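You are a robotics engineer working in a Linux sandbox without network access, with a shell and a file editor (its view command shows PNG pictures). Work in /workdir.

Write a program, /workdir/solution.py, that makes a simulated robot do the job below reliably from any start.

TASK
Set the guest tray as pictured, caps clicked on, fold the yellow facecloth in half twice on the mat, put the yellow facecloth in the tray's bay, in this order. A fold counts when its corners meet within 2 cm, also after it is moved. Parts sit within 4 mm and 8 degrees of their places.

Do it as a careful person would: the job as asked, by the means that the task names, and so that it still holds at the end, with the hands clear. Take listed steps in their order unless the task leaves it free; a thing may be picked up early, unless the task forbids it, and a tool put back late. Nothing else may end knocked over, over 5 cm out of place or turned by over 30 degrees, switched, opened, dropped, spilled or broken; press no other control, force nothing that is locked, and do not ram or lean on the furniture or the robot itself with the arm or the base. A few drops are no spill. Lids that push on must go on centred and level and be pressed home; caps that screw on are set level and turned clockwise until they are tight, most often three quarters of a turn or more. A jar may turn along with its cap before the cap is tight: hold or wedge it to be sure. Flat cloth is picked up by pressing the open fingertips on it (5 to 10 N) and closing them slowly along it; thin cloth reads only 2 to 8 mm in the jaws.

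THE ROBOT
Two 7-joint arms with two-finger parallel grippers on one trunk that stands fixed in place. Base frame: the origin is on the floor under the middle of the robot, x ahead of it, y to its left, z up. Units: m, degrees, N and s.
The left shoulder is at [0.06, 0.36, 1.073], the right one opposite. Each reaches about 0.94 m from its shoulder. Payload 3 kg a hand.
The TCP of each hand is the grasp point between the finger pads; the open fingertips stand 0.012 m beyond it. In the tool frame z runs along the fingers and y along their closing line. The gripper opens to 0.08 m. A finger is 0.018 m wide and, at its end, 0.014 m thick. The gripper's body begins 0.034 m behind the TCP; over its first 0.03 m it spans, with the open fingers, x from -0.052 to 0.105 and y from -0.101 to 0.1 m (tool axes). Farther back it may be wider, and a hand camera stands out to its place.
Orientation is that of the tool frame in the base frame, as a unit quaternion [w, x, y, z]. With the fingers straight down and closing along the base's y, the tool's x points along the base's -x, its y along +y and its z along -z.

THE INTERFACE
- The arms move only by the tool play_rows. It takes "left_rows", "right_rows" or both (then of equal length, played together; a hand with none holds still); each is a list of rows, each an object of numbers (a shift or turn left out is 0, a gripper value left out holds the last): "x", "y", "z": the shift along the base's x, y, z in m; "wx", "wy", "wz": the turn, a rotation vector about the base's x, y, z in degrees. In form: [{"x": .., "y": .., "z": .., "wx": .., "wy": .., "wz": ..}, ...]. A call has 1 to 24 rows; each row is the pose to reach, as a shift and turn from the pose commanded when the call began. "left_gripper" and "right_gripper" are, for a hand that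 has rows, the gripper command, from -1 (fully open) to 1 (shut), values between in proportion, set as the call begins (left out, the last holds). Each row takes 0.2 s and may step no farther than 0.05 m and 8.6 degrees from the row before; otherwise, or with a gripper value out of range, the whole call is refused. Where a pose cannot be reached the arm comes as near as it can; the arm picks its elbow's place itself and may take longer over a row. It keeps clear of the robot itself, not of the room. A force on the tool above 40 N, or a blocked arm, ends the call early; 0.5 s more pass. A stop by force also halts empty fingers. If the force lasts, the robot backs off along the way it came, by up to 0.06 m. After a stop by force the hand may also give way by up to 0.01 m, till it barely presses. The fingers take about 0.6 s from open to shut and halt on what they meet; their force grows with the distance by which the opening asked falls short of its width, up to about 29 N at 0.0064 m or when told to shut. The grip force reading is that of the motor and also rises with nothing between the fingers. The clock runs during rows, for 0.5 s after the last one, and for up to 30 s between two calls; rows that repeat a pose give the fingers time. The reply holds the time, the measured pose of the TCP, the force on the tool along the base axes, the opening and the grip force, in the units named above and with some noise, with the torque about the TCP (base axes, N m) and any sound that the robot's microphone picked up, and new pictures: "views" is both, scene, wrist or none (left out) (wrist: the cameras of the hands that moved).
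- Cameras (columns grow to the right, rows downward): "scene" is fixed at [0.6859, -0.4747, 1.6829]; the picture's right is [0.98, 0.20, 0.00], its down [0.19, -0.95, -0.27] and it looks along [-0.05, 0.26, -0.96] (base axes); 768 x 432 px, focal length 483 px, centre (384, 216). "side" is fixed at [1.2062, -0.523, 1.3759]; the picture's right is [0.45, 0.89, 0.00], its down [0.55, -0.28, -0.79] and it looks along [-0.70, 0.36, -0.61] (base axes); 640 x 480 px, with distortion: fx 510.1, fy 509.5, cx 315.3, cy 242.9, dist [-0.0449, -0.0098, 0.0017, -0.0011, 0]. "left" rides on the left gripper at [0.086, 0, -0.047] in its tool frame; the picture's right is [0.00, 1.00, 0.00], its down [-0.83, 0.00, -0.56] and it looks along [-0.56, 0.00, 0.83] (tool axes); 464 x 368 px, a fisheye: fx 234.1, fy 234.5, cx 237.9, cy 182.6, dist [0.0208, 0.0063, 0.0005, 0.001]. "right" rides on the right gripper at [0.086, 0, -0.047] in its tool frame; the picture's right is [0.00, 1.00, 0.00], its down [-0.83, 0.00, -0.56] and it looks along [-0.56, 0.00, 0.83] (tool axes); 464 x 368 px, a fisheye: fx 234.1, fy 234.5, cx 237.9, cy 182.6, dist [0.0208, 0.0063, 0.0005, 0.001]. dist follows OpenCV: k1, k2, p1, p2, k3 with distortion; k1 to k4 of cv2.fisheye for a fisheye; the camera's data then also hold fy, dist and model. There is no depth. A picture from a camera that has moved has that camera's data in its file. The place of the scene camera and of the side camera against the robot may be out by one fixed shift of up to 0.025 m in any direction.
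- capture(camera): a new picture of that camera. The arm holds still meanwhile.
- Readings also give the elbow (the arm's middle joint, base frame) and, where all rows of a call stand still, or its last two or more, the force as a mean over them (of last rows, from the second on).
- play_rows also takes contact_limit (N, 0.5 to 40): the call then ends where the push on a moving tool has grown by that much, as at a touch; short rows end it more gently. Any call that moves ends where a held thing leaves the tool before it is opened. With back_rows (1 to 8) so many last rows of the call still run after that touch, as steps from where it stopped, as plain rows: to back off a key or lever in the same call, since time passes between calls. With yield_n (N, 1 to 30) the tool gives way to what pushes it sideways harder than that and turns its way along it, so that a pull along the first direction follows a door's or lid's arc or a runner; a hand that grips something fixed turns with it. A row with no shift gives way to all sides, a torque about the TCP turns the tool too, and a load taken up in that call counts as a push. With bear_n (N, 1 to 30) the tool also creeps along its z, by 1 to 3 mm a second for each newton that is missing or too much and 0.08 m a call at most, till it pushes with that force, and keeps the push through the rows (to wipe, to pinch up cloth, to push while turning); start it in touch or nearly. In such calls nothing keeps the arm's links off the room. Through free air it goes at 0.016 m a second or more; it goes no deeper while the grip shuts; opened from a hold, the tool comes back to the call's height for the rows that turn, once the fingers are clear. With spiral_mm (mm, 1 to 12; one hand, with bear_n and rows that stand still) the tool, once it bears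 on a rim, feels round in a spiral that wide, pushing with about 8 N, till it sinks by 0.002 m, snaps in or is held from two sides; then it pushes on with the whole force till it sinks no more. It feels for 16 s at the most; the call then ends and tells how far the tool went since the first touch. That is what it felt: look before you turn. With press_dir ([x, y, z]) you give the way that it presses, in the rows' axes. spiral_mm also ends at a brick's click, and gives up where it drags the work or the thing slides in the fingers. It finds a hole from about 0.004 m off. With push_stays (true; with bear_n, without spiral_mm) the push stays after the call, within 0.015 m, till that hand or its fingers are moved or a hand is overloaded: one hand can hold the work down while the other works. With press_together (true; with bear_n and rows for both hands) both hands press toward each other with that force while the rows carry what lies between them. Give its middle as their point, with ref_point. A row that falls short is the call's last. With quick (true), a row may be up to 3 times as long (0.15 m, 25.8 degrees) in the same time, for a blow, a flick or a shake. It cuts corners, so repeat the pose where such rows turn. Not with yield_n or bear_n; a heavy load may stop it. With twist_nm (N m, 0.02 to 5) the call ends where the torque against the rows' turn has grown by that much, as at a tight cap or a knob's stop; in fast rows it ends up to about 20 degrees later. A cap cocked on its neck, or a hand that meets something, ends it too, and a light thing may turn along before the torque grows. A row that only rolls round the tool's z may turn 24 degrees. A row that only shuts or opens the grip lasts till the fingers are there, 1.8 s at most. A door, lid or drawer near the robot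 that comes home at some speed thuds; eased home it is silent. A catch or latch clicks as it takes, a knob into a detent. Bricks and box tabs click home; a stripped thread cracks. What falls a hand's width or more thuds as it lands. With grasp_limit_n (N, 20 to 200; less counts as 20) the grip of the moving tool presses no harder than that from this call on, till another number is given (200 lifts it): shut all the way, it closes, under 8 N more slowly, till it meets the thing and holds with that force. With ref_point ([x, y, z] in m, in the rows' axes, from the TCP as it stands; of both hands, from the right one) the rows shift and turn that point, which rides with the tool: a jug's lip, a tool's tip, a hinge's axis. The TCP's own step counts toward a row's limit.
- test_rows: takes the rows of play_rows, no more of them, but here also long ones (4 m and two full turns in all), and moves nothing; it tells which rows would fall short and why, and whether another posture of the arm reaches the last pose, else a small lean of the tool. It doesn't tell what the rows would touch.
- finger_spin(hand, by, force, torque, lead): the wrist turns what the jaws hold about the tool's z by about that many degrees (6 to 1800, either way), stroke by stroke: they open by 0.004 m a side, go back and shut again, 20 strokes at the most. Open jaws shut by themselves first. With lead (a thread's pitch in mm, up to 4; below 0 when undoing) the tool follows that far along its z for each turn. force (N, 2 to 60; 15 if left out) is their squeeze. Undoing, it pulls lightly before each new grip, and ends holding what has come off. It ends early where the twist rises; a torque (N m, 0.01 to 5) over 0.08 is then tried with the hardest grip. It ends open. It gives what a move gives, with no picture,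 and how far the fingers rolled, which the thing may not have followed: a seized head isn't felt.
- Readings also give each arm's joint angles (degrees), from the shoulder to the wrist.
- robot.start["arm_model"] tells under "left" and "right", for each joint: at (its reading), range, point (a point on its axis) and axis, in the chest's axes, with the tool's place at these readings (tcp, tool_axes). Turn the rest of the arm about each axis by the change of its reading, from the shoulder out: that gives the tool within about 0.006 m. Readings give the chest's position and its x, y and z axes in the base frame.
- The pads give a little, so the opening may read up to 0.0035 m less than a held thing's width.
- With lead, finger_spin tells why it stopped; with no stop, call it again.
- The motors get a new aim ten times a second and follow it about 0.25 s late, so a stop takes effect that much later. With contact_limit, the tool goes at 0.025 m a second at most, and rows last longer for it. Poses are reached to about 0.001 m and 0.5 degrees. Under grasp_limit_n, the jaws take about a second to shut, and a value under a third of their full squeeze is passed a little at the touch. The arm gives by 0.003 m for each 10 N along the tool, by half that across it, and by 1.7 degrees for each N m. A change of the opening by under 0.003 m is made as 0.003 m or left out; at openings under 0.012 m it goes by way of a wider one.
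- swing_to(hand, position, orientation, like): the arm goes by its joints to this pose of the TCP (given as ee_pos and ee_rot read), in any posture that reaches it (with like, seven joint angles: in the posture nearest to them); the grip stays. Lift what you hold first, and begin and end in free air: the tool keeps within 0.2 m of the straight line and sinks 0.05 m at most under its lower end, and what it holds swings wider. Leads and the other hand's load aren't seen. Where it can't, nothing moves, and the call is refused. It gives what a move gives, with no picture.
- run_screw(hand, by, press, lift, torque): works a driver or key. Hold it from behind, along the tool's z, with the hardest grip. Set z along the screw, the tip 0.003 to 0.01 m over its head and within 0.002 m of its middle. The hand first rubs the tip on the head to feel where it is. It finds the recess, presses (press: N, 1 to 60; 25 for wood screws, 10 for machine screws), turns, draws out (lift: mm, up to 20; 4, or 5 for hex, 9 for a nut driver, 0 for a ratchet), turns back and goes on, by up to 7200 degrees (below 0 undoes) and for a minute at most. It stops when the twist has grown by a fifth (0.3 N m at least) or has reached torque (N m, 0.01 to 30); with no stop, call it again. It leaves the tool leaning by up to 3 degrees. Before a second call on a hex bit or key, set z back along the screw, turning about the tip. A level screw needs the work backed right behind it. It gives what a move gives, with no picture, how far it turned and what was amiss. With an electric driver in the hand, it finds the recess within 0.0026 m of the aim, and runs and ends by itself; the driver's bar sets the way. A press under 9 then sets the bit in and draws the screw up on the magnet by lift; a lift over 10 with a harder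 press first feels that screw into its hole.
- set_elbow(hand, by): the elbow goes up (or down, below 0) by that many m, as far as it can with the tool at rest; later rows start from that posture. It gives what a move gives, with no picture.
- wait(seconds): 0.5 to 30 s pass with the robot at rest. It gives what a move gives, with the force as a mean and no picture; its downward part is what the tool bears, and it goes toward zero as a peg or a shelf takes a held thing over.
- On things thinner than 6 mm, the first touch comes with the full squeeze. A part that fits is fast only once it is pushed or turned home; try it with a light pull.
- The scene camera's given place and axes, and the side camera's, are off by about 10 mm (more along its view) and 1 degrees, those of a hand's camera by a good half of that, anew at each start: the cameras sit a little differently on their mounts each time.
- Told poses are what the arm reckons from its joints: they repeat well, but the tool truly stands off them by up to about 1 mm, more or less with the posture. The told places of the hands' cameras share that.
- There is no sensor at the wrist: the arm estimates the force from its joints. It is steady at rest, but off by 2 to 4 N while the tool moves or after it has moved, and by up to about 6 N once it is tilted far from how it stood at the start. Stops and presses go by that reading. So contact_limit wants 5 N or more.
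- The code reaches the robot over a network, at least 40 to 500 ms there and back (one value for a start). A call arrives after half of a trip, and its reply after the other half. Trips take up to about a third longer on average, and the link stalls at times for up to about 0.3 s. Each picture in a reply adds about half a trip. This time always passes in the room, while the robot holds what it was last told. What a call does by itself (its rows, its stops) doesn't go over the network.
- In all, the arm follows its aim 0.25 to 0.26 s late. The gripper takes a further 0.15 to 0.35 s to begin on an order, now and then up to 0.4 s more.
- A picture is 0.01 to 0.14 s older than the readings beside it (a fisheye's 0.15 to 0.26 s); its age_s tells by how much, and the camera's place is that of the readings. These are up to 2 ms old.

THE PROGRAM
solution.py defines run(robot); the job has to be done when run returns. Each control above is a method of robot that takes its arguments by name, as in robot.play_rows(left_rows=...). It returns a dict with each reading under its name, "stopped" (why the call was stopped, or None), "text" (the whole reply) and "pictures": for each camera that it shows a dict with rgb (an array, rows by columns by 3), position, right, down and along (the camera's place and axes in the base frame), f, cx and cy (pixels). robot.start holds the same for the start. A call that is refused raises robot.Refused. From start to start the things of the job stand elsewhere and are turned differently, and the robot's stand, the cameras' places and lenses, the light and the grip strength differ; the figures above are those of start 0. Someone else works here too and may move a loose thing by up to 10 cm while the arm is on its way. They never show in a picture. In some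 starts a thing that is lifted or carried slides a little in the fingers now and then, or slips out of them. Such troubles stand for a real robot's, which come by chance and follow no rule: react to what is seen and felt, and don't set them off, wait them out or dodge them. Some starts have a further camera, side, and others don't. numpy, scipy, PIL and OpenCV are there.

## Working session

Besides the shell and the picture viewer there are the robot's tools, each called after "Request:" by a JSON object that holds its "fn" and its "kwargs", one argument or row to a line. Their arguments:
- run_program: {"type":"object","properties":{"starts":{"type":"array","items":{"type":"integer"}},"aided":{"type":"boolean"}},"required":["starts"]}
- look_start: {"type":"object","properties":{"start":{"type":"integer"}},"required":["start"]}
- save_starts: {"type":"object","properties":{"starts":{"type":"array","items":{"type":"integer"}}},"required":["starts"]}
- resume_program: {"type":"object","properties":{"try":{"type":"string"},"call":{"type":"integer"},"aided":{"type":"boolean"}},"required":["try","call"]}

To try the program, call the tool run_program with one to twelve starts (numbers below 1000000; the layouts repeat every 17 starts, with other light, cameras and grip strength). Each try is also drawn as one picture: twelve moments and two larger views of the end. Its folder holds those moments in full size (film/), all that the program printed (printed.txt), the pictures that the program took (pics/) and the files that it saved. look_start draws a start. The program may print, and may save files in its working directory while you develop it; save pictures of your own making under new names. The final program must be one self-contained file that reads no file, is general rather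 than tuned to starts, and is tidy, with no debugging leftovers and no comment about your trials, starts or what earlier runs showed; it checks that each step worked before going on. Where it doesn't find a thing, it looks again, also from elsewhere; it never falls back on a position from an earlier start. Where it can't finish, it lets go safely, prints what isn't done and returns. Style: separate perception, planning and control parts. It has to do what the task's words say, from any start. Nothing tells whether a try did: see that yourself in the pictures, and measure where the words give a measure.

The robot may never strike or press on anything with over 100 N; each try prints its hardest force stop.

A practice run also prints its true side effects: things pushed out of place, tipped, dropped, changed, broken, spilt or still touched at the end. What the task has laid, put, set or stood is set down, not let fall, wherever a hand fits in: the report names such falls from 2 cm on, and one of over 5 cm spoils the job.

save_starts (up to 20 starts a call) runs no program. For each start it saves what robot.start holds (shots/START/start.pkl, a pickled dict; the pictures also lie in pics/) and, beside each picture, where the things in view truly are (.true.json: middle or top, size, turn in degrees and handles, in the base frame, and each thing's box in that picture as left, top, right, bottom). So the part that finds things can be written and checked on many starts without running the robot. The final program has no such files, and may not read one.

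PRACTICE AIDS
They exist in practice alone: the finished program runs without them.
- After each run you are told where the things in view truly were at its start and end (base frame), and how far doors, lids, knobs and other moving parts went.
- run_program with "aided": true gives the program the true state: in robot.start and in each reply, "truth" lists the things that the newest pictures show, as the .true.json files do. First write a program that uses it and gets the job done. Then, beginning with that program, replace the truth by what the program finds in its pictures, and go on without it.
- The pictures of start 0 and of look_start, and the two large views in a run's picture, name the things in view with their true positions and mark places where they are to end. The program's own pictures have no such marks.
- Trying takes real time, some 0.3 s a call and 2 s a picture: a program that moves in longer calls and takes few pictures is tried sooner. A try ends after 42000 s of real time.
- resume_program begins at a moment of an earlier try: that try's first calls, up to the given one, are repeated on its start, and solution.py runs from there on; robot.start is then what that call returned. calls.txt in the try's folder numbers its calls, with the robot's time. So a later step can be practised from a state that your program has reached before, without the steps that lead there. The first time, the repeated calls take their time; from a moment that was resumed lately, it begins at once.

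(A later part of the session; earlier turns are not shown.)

```bash
cd /workdir && cat src/e_plan2.py src/i_cloth.py
```

```text
# ======================================================================================
# Planning: the cloth
# ======================================================================================

PINCH_OPENING, PINCH_HEIGHT = 0.044, 0.018
OVER_BOARD, TOW_HEIGHT = 0.28, 0.06
LEAST_SPAN, EDGE_SPAN = 0.15, 0.24
LAY_FROM, LAY_TO = np.array([0.22, -0.025, 0.31]), np.array([-0.085, -0.025, 0.032])
LAY_FROM_ONE, LAY_TO_ONE = (0.24, -0.15), (-0.11, 0.08)


@dataclass(frozen=True)
class Nip:
    """A pinch at the edge of so many layers, so far in.

    The hand tilts for its outer finger to reach under them all, and sweeps inward as it shuts
    so that its inner finger does not draw the top layer out of line.
    """
    layers: int
    opening: float
    inset: float
    press: float
    tilt: float = 0.0
    sweep: float = 0.0

    @property
    def surface(self):
        return MAT_TOP + self.layers * CLOTH_THICKNESS


@dataclass(frozen=True)
class Fold:
    """A fold in half: the flap travels toward a heading, in hands that pinch it at these shares of its edge.

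    They stop short of the other edge by the lead, since the pinched hem unrolls when it is let go.
    The skew lays the flap to the left: the next fold pushes its inner layer out the other way.
    Corners meet on the sides at these turns from the heading, and the folded cloth is between so wide and so wide.
    """
    way: float
    hands: tuple
    nip: Nip
    lead: float
    skew: float
    sides: tuple
    widths: tuple

    @property
    def layers(self):
        return 2 * self.nip.layers


ONE_LAYER = Nip(1, 0.044, 0.016, 8)
BUNCH = Nip(2, 0.06, 0.0, 10)
TWO_LAYERS = Nip(2, 0.044, 0.012, 12, 9, 0.022)
FOUR_LAYERS = Nip(4, 0.076, 0.027, 12, 10, 0.016)
FIRST_FOLD = Fold(180, (("right", 0.085), ("left", 0.915)), ONE_LAYER, 0.059, 0.007, (90, -90), (0.245, 0.272))
SECOND_FOLD = Fold(-90, (("right", 0.55),), TWO_LAYERS, 0.046, 0.0, (-90,), (0.118, 0.148))


def tilted(hand_pose, way, tilt):
    """The pose, rolled so that the fingers point toward a heading along which the jaws close."""
    return np.array([*hand_pose[:5], tilt * np.sign(wrap(way - hand_pose[3]))])


def side_by_side(middle, z, course, span):
    """Both hands with their cameras outward; course is the heading from the right to the left one."""
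    half = span / 2 * direction(course)
    return {"left": pose(middle + half, z, course - 180), "right": pose(middle - half, z, course)}


class ClothPlanner:
    """Chooses where the hands pinch the cloth, and the ways they carry it. A station is a pose for each hand."""

    def __init__(self, scene, arms, left_rest):
        self.scene, self.arms, self.left_rest = scene, arms, left_rest
        self.chance = np.random.default_rng(0)

    def routes(self, stations):
        """The stations as a route for each hand."""
        return {side: [self.arms[side].eased(station[side]) for station in stations] for side in stations[0]}

    def approach(self, poses):
        """The stations that lead to a pinch: first the right hand stands over its spot, then the left one."""
        over = {side: at_height(hand_pose, OVER_BOARD if len(poses) == 2 else 0.1) for side, hand_pose in poses.items()}
        return [{**over, "left": self.left_rest}] * (len(poses) == 2) + [over, poses]

    def is_clear(self, stations):
        """Whether the hands keep off each other, and off all that stands on the bench, along these stations."""
        points = obstacles(self.scene)
        paths = {side: [step for start, end in zip(route, route[1:]) for step in line(start, end, 4)]
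                 for side, route in self.routes(stations).items()}
        for station in (dict(zip(paths, steps)) for steps in zip(*paths.values())):
            for side, hand_pose in station.items():
                others = [self.arms[other].bulk(station[other]) for other in station if other != side]
                if (clearance(self.arms[side], hand_pose, PINCH_OPENING, points) < 0.002
                        or any(clearance(self.arms[side], hand_pose, PINCH_OPENING, bulk) < 0.012 for bulk in others)):
                    return False
        return True

    def pinch(self, side, choices):
        """The cost and the pose of the easiest of these pinches, leaning if the room or the reach asks for it."""
        planner, points = Planner(self.scene, self.arms[side]), obstacles(self.scene)
        for pitch in (0, -10, 10, -20, 20):
            poses = [hand_pose + [0, 0, 0, 0, pitch, 0] for hand_pose in choices]
            costs = [planner.strain(hand_pose, PINCH_OPENING, points, 0.003) for hand_pose in poses]
            if np.isfinite(min(costs)):
                return (min(costs) + abs(pitch) / 8) / 10, self.arms[side].wound(poses[np.argmin(costs)])
        return np.inf, None

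    @staticmethod
    def spot(sight, tip, yaw):
        """The spot nearest to a tip with cloth between the fingers and table under them, and how far off it is."""
        cells = Chart(tip.xy - 0.08, tip.xy + 0.08, 0.002).xy.reshape(-1, 2)
        cells = cells[np.all(cells > np.array([TABLE_END, TABLE_FRONT]) + 0.025, axis=1) & (cells[:, 0] < MAT_HALF[0] + 0.005)]
        cells = cells[sight.covers(cells)]
        jaws = Frame.level(0, 0, 0, yaw)(rectangle(0.006, 0.015, 0))[:, :2]
        costs = (np.linalg.norm(cells - tip.xy - 0.021 * direction(tip.inward), axis=1)
                 + 0.004 * np.sum(~sight.covers(cells[:, None] + jaws), axis=1))
        return (cells[np.argmin(costs)], costs.min()) if len(cells) else (tip.xy, np.inf)

    def _pair(self, sight, left, right, released):
        """The cost and the poses of pinching these tips with the left and the right hand."""
        course = wrap(heading(left.xy - right.xy), 100)
        (left, left_off), (right, right_off) = (self.spot(sight, tip, course) for tip in (left, right))
        room = min(distance_to_segment(left, self.arms["right"].shoulder[:2], right),
                   distance_to_segment(right, self.arms["left"].shoulder[:2], left))
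        if room < 0.13 or length(left - right) < LEAST_SPAN:
            return np.inf, None
        left_cost, left_pose = self.pinch("left", [pose(left, PINCH_HEIGHT, course - 180)])
        right_cost, right_pose = self.pinch("right", [pose(right, PINCH_HEIGHT, course)])
        cost = left_cost + right_cost + 12 * (left_off + right_off) + 5 * max(0.17 - room, 0)
        if not np.isfinite(cost) or abs(right_pose[3] - course) + abs(left_pose[3] - course + 180) > 1:
            return np.inf, None
        if released and max(length(left - released["left"]), length(right - released["right"])) < 0.07:
            cost += 1.0
        return cost, {"left": left_pose, "right": right_pose}

    def opening_grips(self, sight, doubt, released):
        """Pinches that may open the cloth up, the likeliest first: two corners of one edge if such show.

        The two spots that the hands have just released would only give the same heap again.
        """
        tips = sorted(sight.tips, key=lambda tip: -tip.merit)[:7]
        choices = []
        for tip in tips:
            for other in tips:
                if length(tip.xy - other.xy) > LEAST_SPAN:
                    cost, poses = self._pair(sight, tip, other, released)
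                    choices.append((cost - sight.promise(tip, other), poses))
            for yaw in (tip.inward - 90, tip.inward):
                xy, off = self.spot(sight, tip, yaw)
                cost, hand_pose = self.pinch("right", [pose(xy, PINCH_HEIGHT, yaw + turn) for turn in (0, 180)])
                choices.append((cost + 12 * off - tip.merit + 2.2, {"right": hand_pose}))
        choices = [(cost + doubt * self.chance.normal(), poses) for cost, poses in choices if np.isfinite(cost)]
        return [poses for _, poses in sorted(choices, key=lambda choice: choice[0])]

    @staticmethod
    def hanging(poses):
        """The stations that lift the pinched cloth clear and bring it to where it is laid down from."""
        if len(poses) == 1:
            return [{"right": at_height(poses["right"], 0.2)}, {"right": pose(LAY_FROM_ONE, 0.37, 135)}]
        left, right = poses["left"][:2], poses["right"][:2]
        middle, course = (left + right) / 2, wrap(heading(left - right), 100)
        span = np.clip(0.9 * length(left - right), LEAST_SPAN, EDGE_SPAN - 0.035)
        return [side_by_side(middle + (LAY_FROM[:2] - middle) * k ** 2, LAY_FROM[2] * k ** 0.6, course + (90 - course) * k, span)
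                for k in (0.2, 0.4, 0.6, 0.8, 1)]

    @staticmethod
    def stretching(span):
        return [side_by_side(LAY_FROM[:2], LAY_FROM[2], 90, span)]

    @staticmethod
    def laying(span=None):
        """The stations that lay the hanging cloth down, drawing it along a little; from one hand if there is no span."""
        if span is None:
            return [{"right": step} for step in line(pose(LAY_FROM_ONE, 0.37, 135), pose(LAY_TO_ONE, 0.032, 135), 4)]
        return [side_by_side(step[:2], step[2], 90, span) for step in line(LAY_FROM, LAY_TO, 4)]

    def nipping(self, side, edge, share, nip, turns):
        """The pose for a pinch at that share of an edge, with the hand at one of these turns from the way in, or None."""
        way = heading(edge[1] - edge[0]) + 90
        xy = edge[0] + share * (edge[1] - edge[0]) + nip.inset * direction(way)
        return self.pinch(side, [tilted(pose(xy, nip.surface + FINGERTIP, way + turn), way, nip.tilt) for turn in turns])[1]

    def folding(self, sight, fold):
        """The pinch for a fold and the stations of the arc that carries the flap over, or None if it cannot be made."""
        edge, goal = sight.edges(fold.way)
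        way = heading(goal[1] - goal[0]) + 90
        poses, starts, ends = {}, {}, {}
        for side, share in fold.hands:
            poses[side] = self.nipping(side, edge, share, fold.nip, [-90 * HANDED[side]] if len(fold.hands) == 2 else [-90, 90])
            if poses[side] is None:
                return None
            starts[side] = poses[side] + pose((fold.nip.sweep + 0.008) * direction(way), 0, 0)
            xy = goal[0] + share * (goal[1] - goal[0]) - fold.lead * direction(way) + fold.skew * direction(way + 90)
            ends[side] = tilted(pose(xy, 2 * fold.nip.surface + 0.014, poses[side][3]), way, -2 * fold.nip.tilt)
        arc = [{side: raised(starts[side] + (ends[side] - starts[side]) * (1 - np.cos(angle)) / 2, 0.085 * np.sin(angle)) for side in poses}
               for angle in np.linspace(0, np.pi, 9)[1:]]
        return poses, arc

    def stowing(self, sight):
        """The pinch at the last fold's back and the stations that tow the cloth into the bay, or None.

        Its open edge trails on the ground all the way: if it hung free, its layers would fan out and get tucked under.
        """
        back, _ = sight.edges(SECOND_FOLD.way)
        hand_pose = self.nipping("right", back, 0.5, FOUR_LAYERS, [-90])
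        if hand_pose is None:
            return None
        tray = self.scene.tray
        start, end = pose(hand_pose, TOW_HEIGHT, hand_pose[3]), pose(tray([-0.17, 0.003, 0]), TOW_HEIGHT, wrap(tray.yaw + 90, hand_pose[3]))
        corner = pose((start[0], end[1]), TOW_HEIGHT, (2 * start[3] + end[3]) / 3)
        bend = [(1 - k) ** 2 * start + 2 * k * (1 - k) * corner + k ** 2 * end for k in np.linspace(0.15, 1, 6)]
        over_wall = [tilted(pose(tray([x, 0.003, 0]), z, end[3]), tray.yaw, tilt)
                     for x, z, tilt in ((-0.12, 0.085, 0), (-0.06, 0.085, 5), (-0.003, 0.05, 12))]
        return {"right": hand_pose}, [{"right": step} for step in bend + over_wall]

    def fetching(self, sight):
        """A pinch in the middle of the cloth and the stations that carry it to the middle of the mat, or None."""
        height = PINCH_HEIGHT + self.scene.support(sight.middle) + 2 * CLOTH_THICKNESS
        hand_pose = self.pinch("right", [pose(sight.middle, height, yaw) for yaw in range(0, 360, 30)])[1]
        if hand_pose is None:
            return None
        stations = [at_height(hand_pose, 0.3), pose((0.06, -0.04), 0.3, hand_pose[3]), pose((-0.03, -0.02), 0.05, hand_pose[3])]
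        return {"right": hand_pose}, [{"right": step} for step in stations]


# ======================================================================================
# The job: spreading and folding the cloth
# ======================================================================================

EMPTY_WIDTH, CLOTH_GRIP = 0.0015, 29
SLIDE_PRESS, ROUNDS = 6, 3
NEAT, MEETING, SPOILT, TUCKED = 0.0155, 0.0195, 0.045, 0.121


class Folder:
    """Opens the heap of cloth out on the mat, folds it twice and lays it in the bay."""

    def __init__(self, worker):
        self.worker, self.rig, self.scene = worker, worker.rig, worker.scene
        self.planner = ClothPlanner(self.scene, {side: Arm(self.rig.shoulder(side), side) for side in HANDED}, left_rest(self.rig))

    def follow(self, stations, **options):
        """Take the hands through the stations. Returns why they stopped, or None."""
        return self.rig.move_both(self.planner.routes(stations), **options)

    def can(self, poses, stations):
        """Whether the hands can get to a pinch and go on through these stations."""
        stations = self.planner.approach(poses) + stations
        return self.planner.is_clear(stations) and self.rig.can(self.planner.routes(stations))

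    def look(self, spot=LAY_TO[:2] + [0.09, 0], height=0.35, yaw=None, z=0.009):
        """The whole cloth, from straight above that spot or else from higher up."""
        for spot, height, yaw in ((spot, height, yaw), (spot, 0.42, None), ((0.15, -0.03), 0.42, 10), ((-0.05, -0.1), 0.42, 130)):
            yaw = self.worker.arm.outward(np.array(spot)) + 50 if yaw is None else yaw
            view = self.worker.look_overhead(spot, height, yaw)
            if self.scene.see_cloth(view) and (sight := ClothSight(view, z)).is_whole():
                return sight
        raise Trouble("the cloth was not found")

    def pinch(self, poses, nip, above=0.004):
        """Come down to just above the poses, press the open fingertips on the cloth and shut them.

        Returns False if the way was blocked.
        """
        over = self.planner.routes(self.planner.approach(poses)[:-1])
        if (self.worker.go(over["right"][0], nip.opening)
                or (len(poses) == 2 and self.rig.move("left", over["left"][-1], opening=nip.opening))
                or self.rig.move_both({side: [at_height(poses[side], 0.085)] for side in poses})
                or self.rig.move_both({side: [raised(poses[side], above)] for side in poses}, step=0.015)):
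            return False
        self.press_and_shut(poses, above + nip.layers * 0.004, nip)
        return True

    def press_and_shut(self, sides, depth, nip):
        self.rig.stay(sides, 5 + int(depth / 0.004), bear_n=nip.press)
        if nip.sweep:
            start = self.worker.pose
            end = start + pose(nip.sweep * direction(start[3] + 90 * np.sign(start[5])), 0, 0)
            self.rig.play({HAND: line(start, end, 4)}, {HAND: 0.0}, bear_n=nip.press, grasp_limit_n=CLOTH_GRIP)
        self.rig.stay(sides, 4 if nip.sweep else 8, 0.0, bear_n=nip.press, grasp_limit_n=CLOTH_GRIP)
        self.rig.stay(sides, 1)
        NOTE("pinched", *[(side, self.rig.width(side), round(float(self.rig.pose(side)[2]), 4)) for side in sides])

    def pinch_again(self, poses, toward):
        """Let the hands that caught nothing pinch once more, wider and a little nearer to a spot."""
        empty = [side for side in poses if not self.holds([side])]
        inward = {side: poses[side] + pose(0.007 * direction(heading(toward - poses[side][:2])), 0, 0) for side in empty}
        if not self.rig.move_both({side: [at_height(poses[side], 0.04), at_height(inward[side], 0.036)] for side in empty},
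                                  {side: 0.06 for side in empty}, hold=2):
            self.press_and_shut(empty, 0.02, ONE_LAYER)

    def holds(self, sides):
        return all(EMPTY_WIDTH < self.rig.width(side) < 0.03 for side in sides)

    def release(self, sides, way=None):
        """Let go and rise. Drawing the fingers off toward a heading unrolls the pinched hem."""
        self.rig.grip(sides, 0.03 if way is not None else 0.06)
        stations = [{side: self.rig.pose(side) for side in sides}]
        if way is not None:
            stations = [{side: now + pose(0.035 * direction(way), 0.008, 0) for side, now in stations[0].items()}]
        self.follow(stations + [{side: raised(now, 0.05) for side, now in stations[0].items()}], step=0.02)
        if len(sides) == 2:
            self.follow([{side: at_height(now, OVER_BOARD) for side, now in stations[0].items()}])
            rest_left_arm(self.rig)

    def spread(self):
        """Hang the cloth up and lay it down again until it lies flat. Returns how it is seen then."""
        released = None
        for attempt in range(25):
            NOTE("look", attempt)
            sight = self.look()
            CLOTH("sight", sight)
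            if sight.is_flat() and box_distance(*sight.corners.T, MAT_HALF).max() < 0.015:
                if (plan := self.planner.folding(sight, FIRST_FOLD)) and self.can(*plan):
                    return sight
                NOTE("flat but no fold", plan is None)
            released = self.open_out(sight, self.planner.opening_grips(sight, min(0.03 * attempt, 0.4), released))
        raise Trouble("the cloth would not lie flat")

    def open_out(self, sight, grips):
        """Take the first grip that the arms can manage, hang the cloth from it and lay it down across the mat.

        Returns the spots where two hands let go of it, or None.
        """
        poses = next((poses for poses in grips[:25] if self.can(poses, self.planner.hanging(poses))), None)
        if poses is None:
            return self.fetch(sight)
        NOTE("grip", *[(side, p.round(3).tolist()) for side, p in poses.items()])
        NOTE("rank", [g is poses for g in grips].index(True))
        if self.pinch(poses, ONE_LAYER, 0.027) and not self.holds(poses):
            self.pinch_again(poses, sight.outline.mean(0))
        if not self.holds(poses):
            self.release(poses)
            return None
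        self.follow(self.planner.hanging(poses))
        span = self.stretch() if len(poses) == 2 else None
        CLOTH("hang")
        self.follow(self.planner.laying(span), step=0.03)
        released = {side: self.rig.pose(side)[:2] for side in poses}
        self.release(poses, 180 if span else heading(np.subtract(LAY_TO_ONE, LAY_FROM_ONE)))
        return released if span else None

    def fetch(self, sight):
        """Take the cloth by its middle and put it on the middle of the mat."""
        plan = self.planner.fetching(self.look(sight.middle, 0.3))
        if plan is None:
            raise Trouble("the cloth is out of reach")
        poses, stations = plan
        if self.pinch(poses, BUNCH, 0.025) and self.holds(poses):
            self.follow(stations, step=0.03)
        self.release(poses)

    def stretch(self):
        """Draw the hands apart until the cloth between them is taut. Returns the span at which it just sags."""
        def span():
            return length((self.rig.pose("left") - self.rig.pose("right"))[:2])

        self.follow(self.planner.stretching(span() + 0.004), step=0.004)
        self.follow(self.planner.stretching(EDGE_SPAN), step=0.005, contact_limit=6)
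        NOTE("span", span(), self.rig.width("left"), self.rig.width("right"))
        return span() - 0.005

    def fold(self, sight, fold):
        """Carry the flap over and square it up. Returns how the cloth is seen then, or None if the fold failed."""
        plan = self.planner.folding(sight, fold)
        if plan is None or not self.can(*plan):
            NOTE("no fold plan", plan is None)
            return None
        poses, arc = plan
        CLOTH("before")
        carried = self.pinch(poses, fold.nip) and self.holds(poses) and not self.follow(arc, step=0.02, hold=1)
        self.release(poses, fold.way if carried else None)
        return self.square_up(fold, fold.way, sight.edges(fold.way)[1].mean(0), MAT_TOP)

    def square_up(self, fold, way, edge, ground):
        """Slide the top of a fold until its corners meet. Its open edge lies about there, facing toward a heading.

        Returns how the cloth is seen then, or None if sliding does not help.
        """
        surface = ground + fold.layers * CLOTH_THICKNESS
        for slides_left in (2, 1, 0):
            NOTE("back", fold.layers // 2 + (ground > MAT_TOP))
            behind = self.look(edge - 0.12 * direction(way), 0.27, way + 180, (ground + 2 * surface) / 3)
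            NOTE("folded", fold.layers // 2 + (ground > MAT_TOP))
            sight = self.look(edge + 0.02 * direction(way), 0.27, way + 180, (ground + 2 * surface) / 3)
            CLOTH("fold%d" % (fold.layers // 2 + (ground > MAT_TOP)), sight)
            if not sight.is_folded(fold, way):
                return None
            flaps = {way + turn: sight.flap(way, way + turn, behind) for turn in fold.sides}
            NOTE("flaps", *[np.round([flap.top, flap.whole, flap.gap], 3) * 1000 for flap in flaps.values()])
            NOTE("M across", fold.layers == 4 and [round(1000 * v) for f in [sight.flap(way - 90, way, sight)] for v in (f.top, f.whole)])
            if any(flap.whole < TUCKED or abs(flap.short) > SPOILT for flap in flaps.values()):
                return None
            uneven = {side: flap for side, flap in flaps.items() if flap.gap > NEAT and abs(flap.short) > 0.006}
            if not uneven or not slides_left:
                return sight if all(flap.gap < MEETING for flap in flaps.values()) else None
            for side, flap in uneven.items():
                spot = flap.at(flap.top - (0.028 if flap.short > 0 else 0.06)) - 0.008 * direction(side)
                self.slide(spot, flap.short * direction(flap.way), surface)

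    def slide(self, xy, shift, surface):
        """Draw the top layer along under the shut fingertips."""
        hand_pose = self.planner.pinch(HAND, [pose(xy, surface + 0.008, yaw) for yaw in range(0, 360, 30)])[1]
        if hand_pose is None or self.worker.go(raised(hand_pose, 0.05), 0.0):
            return
        self.rig.move(HAND, raised(hand_pose, 0.002), step=0.012)
        self.rig.stay([HAND], 5, bear_n=SLIDE_PRESS)
        NOTE("slide", shift, self.worker.pose[2] - surface, self.rig.force(HAND))
        self.rig.move(HAND, self.worker.pose + pose(shift, 0, 0), step=0.003, hold=1, bear_n=SLIDE_PRESS)
        self.worker.rise(0.04)

    def stow(self, sight):
        """Lay the folded cloth into the bay. Tells whether it lies there with its corners together."""
        plan = self.planner.stowing(sight)
        if plan is None or not self.can(*plan):
            NOTE("no stow plan", plan is None)
            return False
        poses, stations = plan
        carried = self.pinch(poses, FOUR_LAYERS) and self.holds(poses) and not self.follow(stations, step=0.015)
        self.release(poses)
        sight = carried and self.square_up(SECOND_FOLD, self.scene.tray.yaw + 180, self.scene.tray([-0.06, 0.01, 0])[:2], TRAY_FLOOR)
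        if sight:
            outline = self.scene.tray.local(np.column_stack([sight.outline, np.zeros(len(sight.outline))]))
            NOTE("in bay", outline.min(0), outline.max(0))
        return bool(sight) and np.abs(outline[:, :2]).max() < TRAY_HALF_WIDTH + 0.003

    def fold_and_stow(self):
        """Do both folds and stow the cloth, beginning afresh whenever a step has spoilt it."""
        for _ in range(ROUNDS):
            NOTE("round")
            sight = self.spread()
            for fold in (FIRST_FOLD, SECOND_FOLD):
                sight = sight and self.fold(sight, fold)
            if sight and self.stow(sight):
                return
        raise Trouble("the cloth is not folded and in the bay")
```

```bash
cd /workdir && cat src/d_cloth.py; cat dev.py; cat build.py
```

```text
# ======================================================================================
# Perception: the cloth
# ======================================================================================

CLOTH_SIDE, CLOTH_THICKNESS = 0.25, 0.006
STRIPE_FROM_EDGE, LAYER_STEP = 0.037, 0.06
FOLDED_GIRTH = 0.248
CLOTH_CHART = Chart((-0.3, -0.3), (0.42, 0.26), 0.001)


@dataclass
class Tip:
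    """A point that stands out of the cloth's outline; its merit tells how like a true corner it is."""
    xy: np.ndarray
    inward: float
    merit: float
    index: int


@dataclass
class Flap:
    """A band across a folded cloth, from the fold's back: how far the top layer reaches along it, and how far any."""
    start: np.ndarray
    way: float
    top: float
    whole: float

    @property
    def short(self):
        """How far the top layer falls short of the bottom one, which has the rest of their common length."""
        return FOLDED_GIRTH - 2 * self.top

    @property
    def gap(self):
        """How far the ends of all the layers lie apart."""
        return self.whole - min(self.top, self.top + self.short)

    def at(self, distance):
        return self.start + distance * direction(self.way)


class ClothSight:
    """The cloth as seen from straight above."""

    def __init__(self, view, z=0.009):
        self.view, self.z = view, z
        yellow = cv2.dilate(cloth_mask(view).astype(np.uint8), disc(2))
        near = cv2.dilate(yellow, disc(8))
        on_mat = silhouette(view, resample(rectangle(*MAT_HALF - 0.006, MAT_TOP), 0.02))
        not_green = ((view.chroma[..., 0] - view.grey[0] > -0.05) & (view.light > 3.3)) | (view.light > 5.4)
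        body = cv2.morphologyEx(np.where(on_mat, near * not_green, yellow), cv2.MORPH_OPEN, disc(1)) > 0
        self.mask = cv2.erode((CLOTH_CHART.of(view, body, z) > 0.5).astype(np.uint8), disc(3)) > 0
        pale = cv2.morphologyEx((body & (view.likeness("yellow") < 0.45)).astype(np.uint8), cv2.MORPH_OPEN, disc(2))
        self.stripes = CLOTH_CHART.of(view, pale, z) > 0.5
        self.area = self.mask.sum() * CLOTH_CHART.cell ** 2
        contours = cv2.findContours(self.mask.astype(np.uint8), cv2.RETR_EXTERNAL, cv2.CHAIN_APPROX_NONE)[0]
        self.outline = np.zeros((0, 2))
        if contours:
            cells = ndimage.gaussian_filter1d(max(contours, key=len)[::-1, 0].astype(float), 1.5, axis=0, mode="wrap")
            self.outline = resample(CLOTH_CHART.low + cells * CLOTH_CHART.cell, 0.003)

    def covers(self, xy):
        cells = np.moveaxis((np.asarray(xy) - CLOTH_CHART.low)[..., ::-1] / CLOTH_CHART.cell, -1, 0)
        return ndimage.map_coordinates(self.mask, cells, order=0)

    def _bend(self, span):
        """How sharply the outline turns at each point, taken over that span to either side."""
        step = round(span / length(self.outline[1] - self.outline[0]))
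        before, after = self.outline - np.roll(self.outline, step, 0), np.roll(self.outline, -step, 0) - self.outline
        turn = np.arctan2(after[:, 1], after[:, 0]) - np.arctan2(before[:, 1], before[:, 0])
        return wrap(np.degrees(turn)), after - before

    @cached_property
    def tips(self):
        (sharp, _), (broad, inward) = self._bend(0.009), self._bend(0.03)
        strength = sharp + broad
        stripes = CLOTH_CHART.xy[self.stripes]
        tips = []
        for k in np.flatnonzero((strength == ndimage.maximum_filter1d(strength, 15, mode="wrap")) & (broad > 25)):
            reach = np.linalg.norm(stripes - self.outline[k], axis=1)
            striped = min(np.sum((reach > 0.02) & (reach < 0.055)) / 400, 1) - min(np.sum(reach < 0.015) / 60, 1)
            merit = min(sharp[k], 85) / 85 + min(broad[k], 90) / 90 + 0.6 * striped - 1.5
            tips.append(Tip(self.outline[k], heading(inward[k]), merit, k))
        return tips

    def promise(self, tip, other):
        """How likely two tips are the ends of one edge of the cloth."""
        steps = abs(wrap(tip.index - other.index, 0, len(self.outline)))
        run = steps * np.linalg.norm(np.diff(self.outline, axis=0), axis=1).mean()
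        too_far = np.clip((length(tip.xy - other.xy) - CLOTH_SIDE - 0.01) / 0.03, 0, 1)
        return tip.merit + other.merit - 1.3 * min(abs(run - CLOTH_SIDE) / 0.04, 1) - 3 * too_far

    def edges(self, way):
        """The corners of the edge that faces away from that heading and of the one that faces it, each left to right."""
        back_to_front = self.corners[np.argsort(self.corners @ direction(way))].reshape(2, 2, 2)
        return np.array([edge[np.argsort(edge @ direction(way - 90))] for edge in back_to_front])

    def is_whole(self):
        """Whether all of the outline lies within the picture."""
        return len(self.outline) and self.view.shows(np.column_stack([self.outline, np.full(len(self.outline), self.z)]), 8).all()

    def is_folded(self, fold, way):
        """Whether the outline is a rectangle as wide as that fold toward a heading leaves it."""
        box = np.prod(cv2.minAreaRect(self.outline.astype(np.float32))[1])
        width = np.ptp(self.outline @ direction(heading(np.diff(self.edges(way), axis=0).sum((0, 1))) + 90))
        return (0.93 < fold.layers * self.area / CLOTH_SIDE ** 2 < 1.3 and self.area > 0.83 * box
                and fold.widths[0] < width < fold.widths[1])

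    def is_flat(self):
        corners = self.corners
        sides, diagonals = (np.linalg.norm(corners - np.roll(corners, k, 0), axis=1) for k in (1, 2))
        return (self.area > 0.93 * CLOTH_SIDE ** 2 and np.abs(sides - CLOTH_SIDE).max() < 0.013
                and diagonals.min() > np.sqrt(2) * CLOTH_SIDE - 0.02)

    @cached_property
    def middle(self):
        """The spot that lies deepest within the outline."""
        depth = cv2.distanceTransform(self.mask.astype(np.uint8), cv2.DIST_L2, 3)
        return CLOTH_CHART.xy[np.unravel_index(np.argmax(depth), depth.shape)]

    @cached_property
    def corners(self):
        """The corners of the largest quadrilateral in the outline, anticlockwise."""
        hull = cv2.convexHull(self.outline.astype(np.float32))[:, 0]
        box = cv2.boxPoints(cv2.minAreaRect(hull))
        middle = box.mean(0)
        return np.array([hull[np.argmax((hull - middle) @ (corner - middle))] for corner in box], float)

    def flap(self, way, side, behind):
        """Measure from the fold's back toward a heading, along the edge that faces toward the heading side.

        This sight is from over the open edge; the other, behind, is from over the fold's back.
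        """
        back, front = self.edges(side)[1][::int(np.sign(wrap(way - side))) * -1]
        way = heading(front - back)
        inward = direction(way - 90 * np.sign(wrap(side - way)))
        along, across = np.arange(-0.03, 0.2, 0.001), np.arange(0.02, 0.046, 0.001)
        band = back + along[:, None, None] * direction(way) + across[:, None] * inward
        from_back, from_front = (along[np.mean(sight.covers(band), axis=1) > 0.2] for sight in (behind, self))
        if not len(from_back) or not len(from_front):
            return Flap(back, way, 0.0, 0.0)
        first, last = from_back[0] - 0.002, from_front[-1] + 0.002
        pixels = self.view.project(np.dstack([band, np.full(band.shape[:2], self.z + CLOTH_THICKNESS)]))
        red = self.view.sample(np.log(self.view.rgb[..., 0] + 4.0), pixels, 0)
        yellow = self.view.sample(self.view.likeness("yellow"), pixels, 0)
        steps = np.max([self._steps(red, slant) for slant in np.linspace(-0.4, 0.4, 9)], axis=0)
        striped = ndimage.binary_opening(np.mean(yellow < 0.5, axis=1) > 0.8, np.ones(7)) & (along > first + 0.02) & (along < last - 0.008)
        steps[ndimage.binary_dilation(striped, iterations=6) | (along < first + 0.07) | (along > last - 0.005)] = 0
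        self.debug = along - first, steps, striped
        peaks = along[(steps > LAYER_STEP) & (steps == ndimage.maximum_filter1d(steps, 7))]
        ends = [last, *peaks[:1], *(along[striped][:1] + STRIPE_FROM_EDGE)]
        return Flap(back + first * direction(way) + across.mean() * inward, way, min(ends) - first, last - first)

    @staticmethod
    def _steps(brightness, slant):
        """How sharply a band darkens at each point of its length, across lines with that slant."""
        rows, columns = np.indices(brightness.shape)
        profile = ndimage.map_coordinates(brightness, [rows + slant * (columns - columns.mean()), columns], order=1, mode="nearest").mean(1)
        fall = -ndimage.gaussian_filter1d(profile, 1.0, order=1)
        return 4 * (fall - np.clip(ndimage.median_filter(fall, 13), 0, None))
"development hooks: logging wrapper round the robot"
import pickle,numpy as np,time,os
def log(*a):
    with open('log.txt','a') as f: print(*a,file=f)
class Rec:
    def __init__(s,robot):
        s._r=robot; s.start=robot.start; s.Refused=robot.Refused; s.n=0; s.truth={}; s.caps=[]; s.tag=''; s.last=robot.start; s._note(robot.start)
    def _note(s,r):
        t=r.get('truth')
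        if t:
            caps=[x for x in t if x['name']=='bottle cap']
            if caps: s.caps=caps
            for x in t: s.truth[x['name']]=x
    def __getattr__(s,name):
        f=getattr(s._r,name)
        def call(**k):
            try: r=f(**k)
            except s.Refused as e: log(' REFUSED',name,e); raise
            s.n+=1; s._note(r)
            opt={a:b for a,b in k.items() if not a.endswith('_rows')}
            if name=='test_rows': log(' #%d test'%s.n,r['text'][:150].replace('\n',' '))
            elif name=='capture':
                log(' #%d capture'%s.n,k['camera'],s.tag)
                os.makedirs('d',exist_ok=True)
                pickle.dump(dict(picture=r['pictures'][k['camera']],camera=k['camera'],truth=r.get('truth'),tag=s.tag,bench=G.get('rig') and (G['rig'].bench.origin,G['rig'].bench.axes),mounts=G.get('rig') and {a:(m.origin,m.axes) for a,m in G['rig'].mounts.items()},greys=G.get('rig') and dict(G['rig'].greys),reading={a:b for a,b in s.last.items() if a not in('pictures','text','truth')}),open('d/%03d.pkl'%s.n,'wb'))
            else:
                s.last=r
                sides=[h for h in('left','right') if h+'_rows' in k or k.get('hand')==h] or ['right']
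                extra=[l for l in r['text'].split('\n') if not l.startswith(('left_','right_','clock','chest','right joints','left joints'))]
                log(' #%d %s t=%.1f'%(s.n,name if name!='play_rows' else 'n=%d'%len(k[sides[0]+'_rows']),r['clock']),{a:(round(b,3) if isinstance(b,float) else b) for a,b in opt.items()} or '',*['%s %s F%s w%.1f g%.0f'%(h[0],r[h+'_ee_pos'],r[h+'_force'],1000*r[h+'_gripper_width'],r[h+'_finger_force']) for h in sides],'STOP '+str(r['stopped']) if r['stopped'] else '',' | '.join(extra)[:300])
                if G.get('trace') and 'yellow facecloth' in s.truth:
                    C=G['rig'].bench.local(s.truth['yellow facecloth']['own_corners'])[G['trace']]*1000; log('    = corners',C[0].round().astype(int).tolist(),(C[1:]-C[0]).round().astype(int).tolist())
            return r
        return call

G={}
def HOOK(rig): rig.robot=G['R']=Rec(rig.robot); G['rig']=rig
def STAGE(name):
    log('> STAGE',name)
    if G.get('stop')==name: raise G['Trouble']('dev stop')
def fmt(a):
    if isinstance(a,np.ndarray): return np.array2string(a,precision=4,suppress_small=True,max_line_width=300)
    if isinstance(a,(float,np.floating)): return '%.4f'%a
    return str(a)
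def NOTE(*a):
    log('>',*map(fmt,a))
    if 'R' in G: G['R'].tag=' '.join(map(fmt,a[:2]))
TN={'teal bottle':'shampoo bottle','pink bottle':'lotion bottle','cream bottle':'shower gel bottle','orange bottle':'bath oil bottle','soap':'guest soap'}
def CHECK(what,part,frame):
    R=G['R']; b=G['rig'].bench
    if not R.truth: log('>',what,part.name if part else '',fmt(frame.origin)); return
    if part is None:
        t=R.truth["tray's bay"]; e=frame([0,0,.008])-b.local(t['top'])
    elif what=='place':
        log('> CHECK place',part.name,'at',np.round(frame.origin*1000,1)); return
    else:
        c=frame([0,0,part.shape.height/2])
        t=min(R.caps,key=lambda x:np.linalg.norm(b.local(x['centre'])-c)) if part.name.endswith('cap') else R.truth[TN.get(part.name,part.name)]
        e=c-b.local(t['centre'])
    log('> CHECK',what,part.name if part else '','err mm',np.round(e*1000,1),'yaw %.1f'%((frame.yaw+b.yaw-t['yaw']+90)%180-90),'tilt est %.1f true'%np.degrees(np.arccos(min(1,frame.axes[2,2]))),t.get('tilt'))

def MISS(side,d,r): log('    miss',side[0],np.round(d*1000,1),np.round(r,1))
def CLOTH(what,sight=None):
    R=G['R']; b=G['rig'].bench; t=R.truth.get('yellow facecloth')
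    s='> CLOTH '+what+(' area %.2f'%(sight.area/.0625) if sight else '')
    if t: s+=' true %s open %s'%(np.round(b.local(t['own_corners'])*1000).astype(int).tolist(),t['lies_open'])
    log(s)
import sys,glob,re
# build.py [exp file | dev]  -> solution.py ; no argument: the final file without hooks. lib.py is always written
src=''.join(open(f).read() for f in sorted(glob.glob('/workdir/src/*.py')))
open('/workdir/lib.py','w').write(src)
if len(sys.argv)>1: src+="\n\nimport sys; sys.path.insert(0,'/workdir')\nfrom dev import *\nG['Trouble']=Trouble\n"+(open(sys.argv[1]).read() if sys.argv[1]!='dev' else '')
else:
    src=''.join(l for l in src.splitlines(True) if not re.match(r'\s*(NOTE|CHECK|MISS|CLOTH|HOOK|STAGE)\(|\s*self\.debug',l))
    assert not re.search(r'\b(NOTE|CHECK|MISS|CLOTH|HOOK|STAGE)\(',src)
compile(src,'solution.py','exec')
open('/workdir/solution.py','w').write(src)
```

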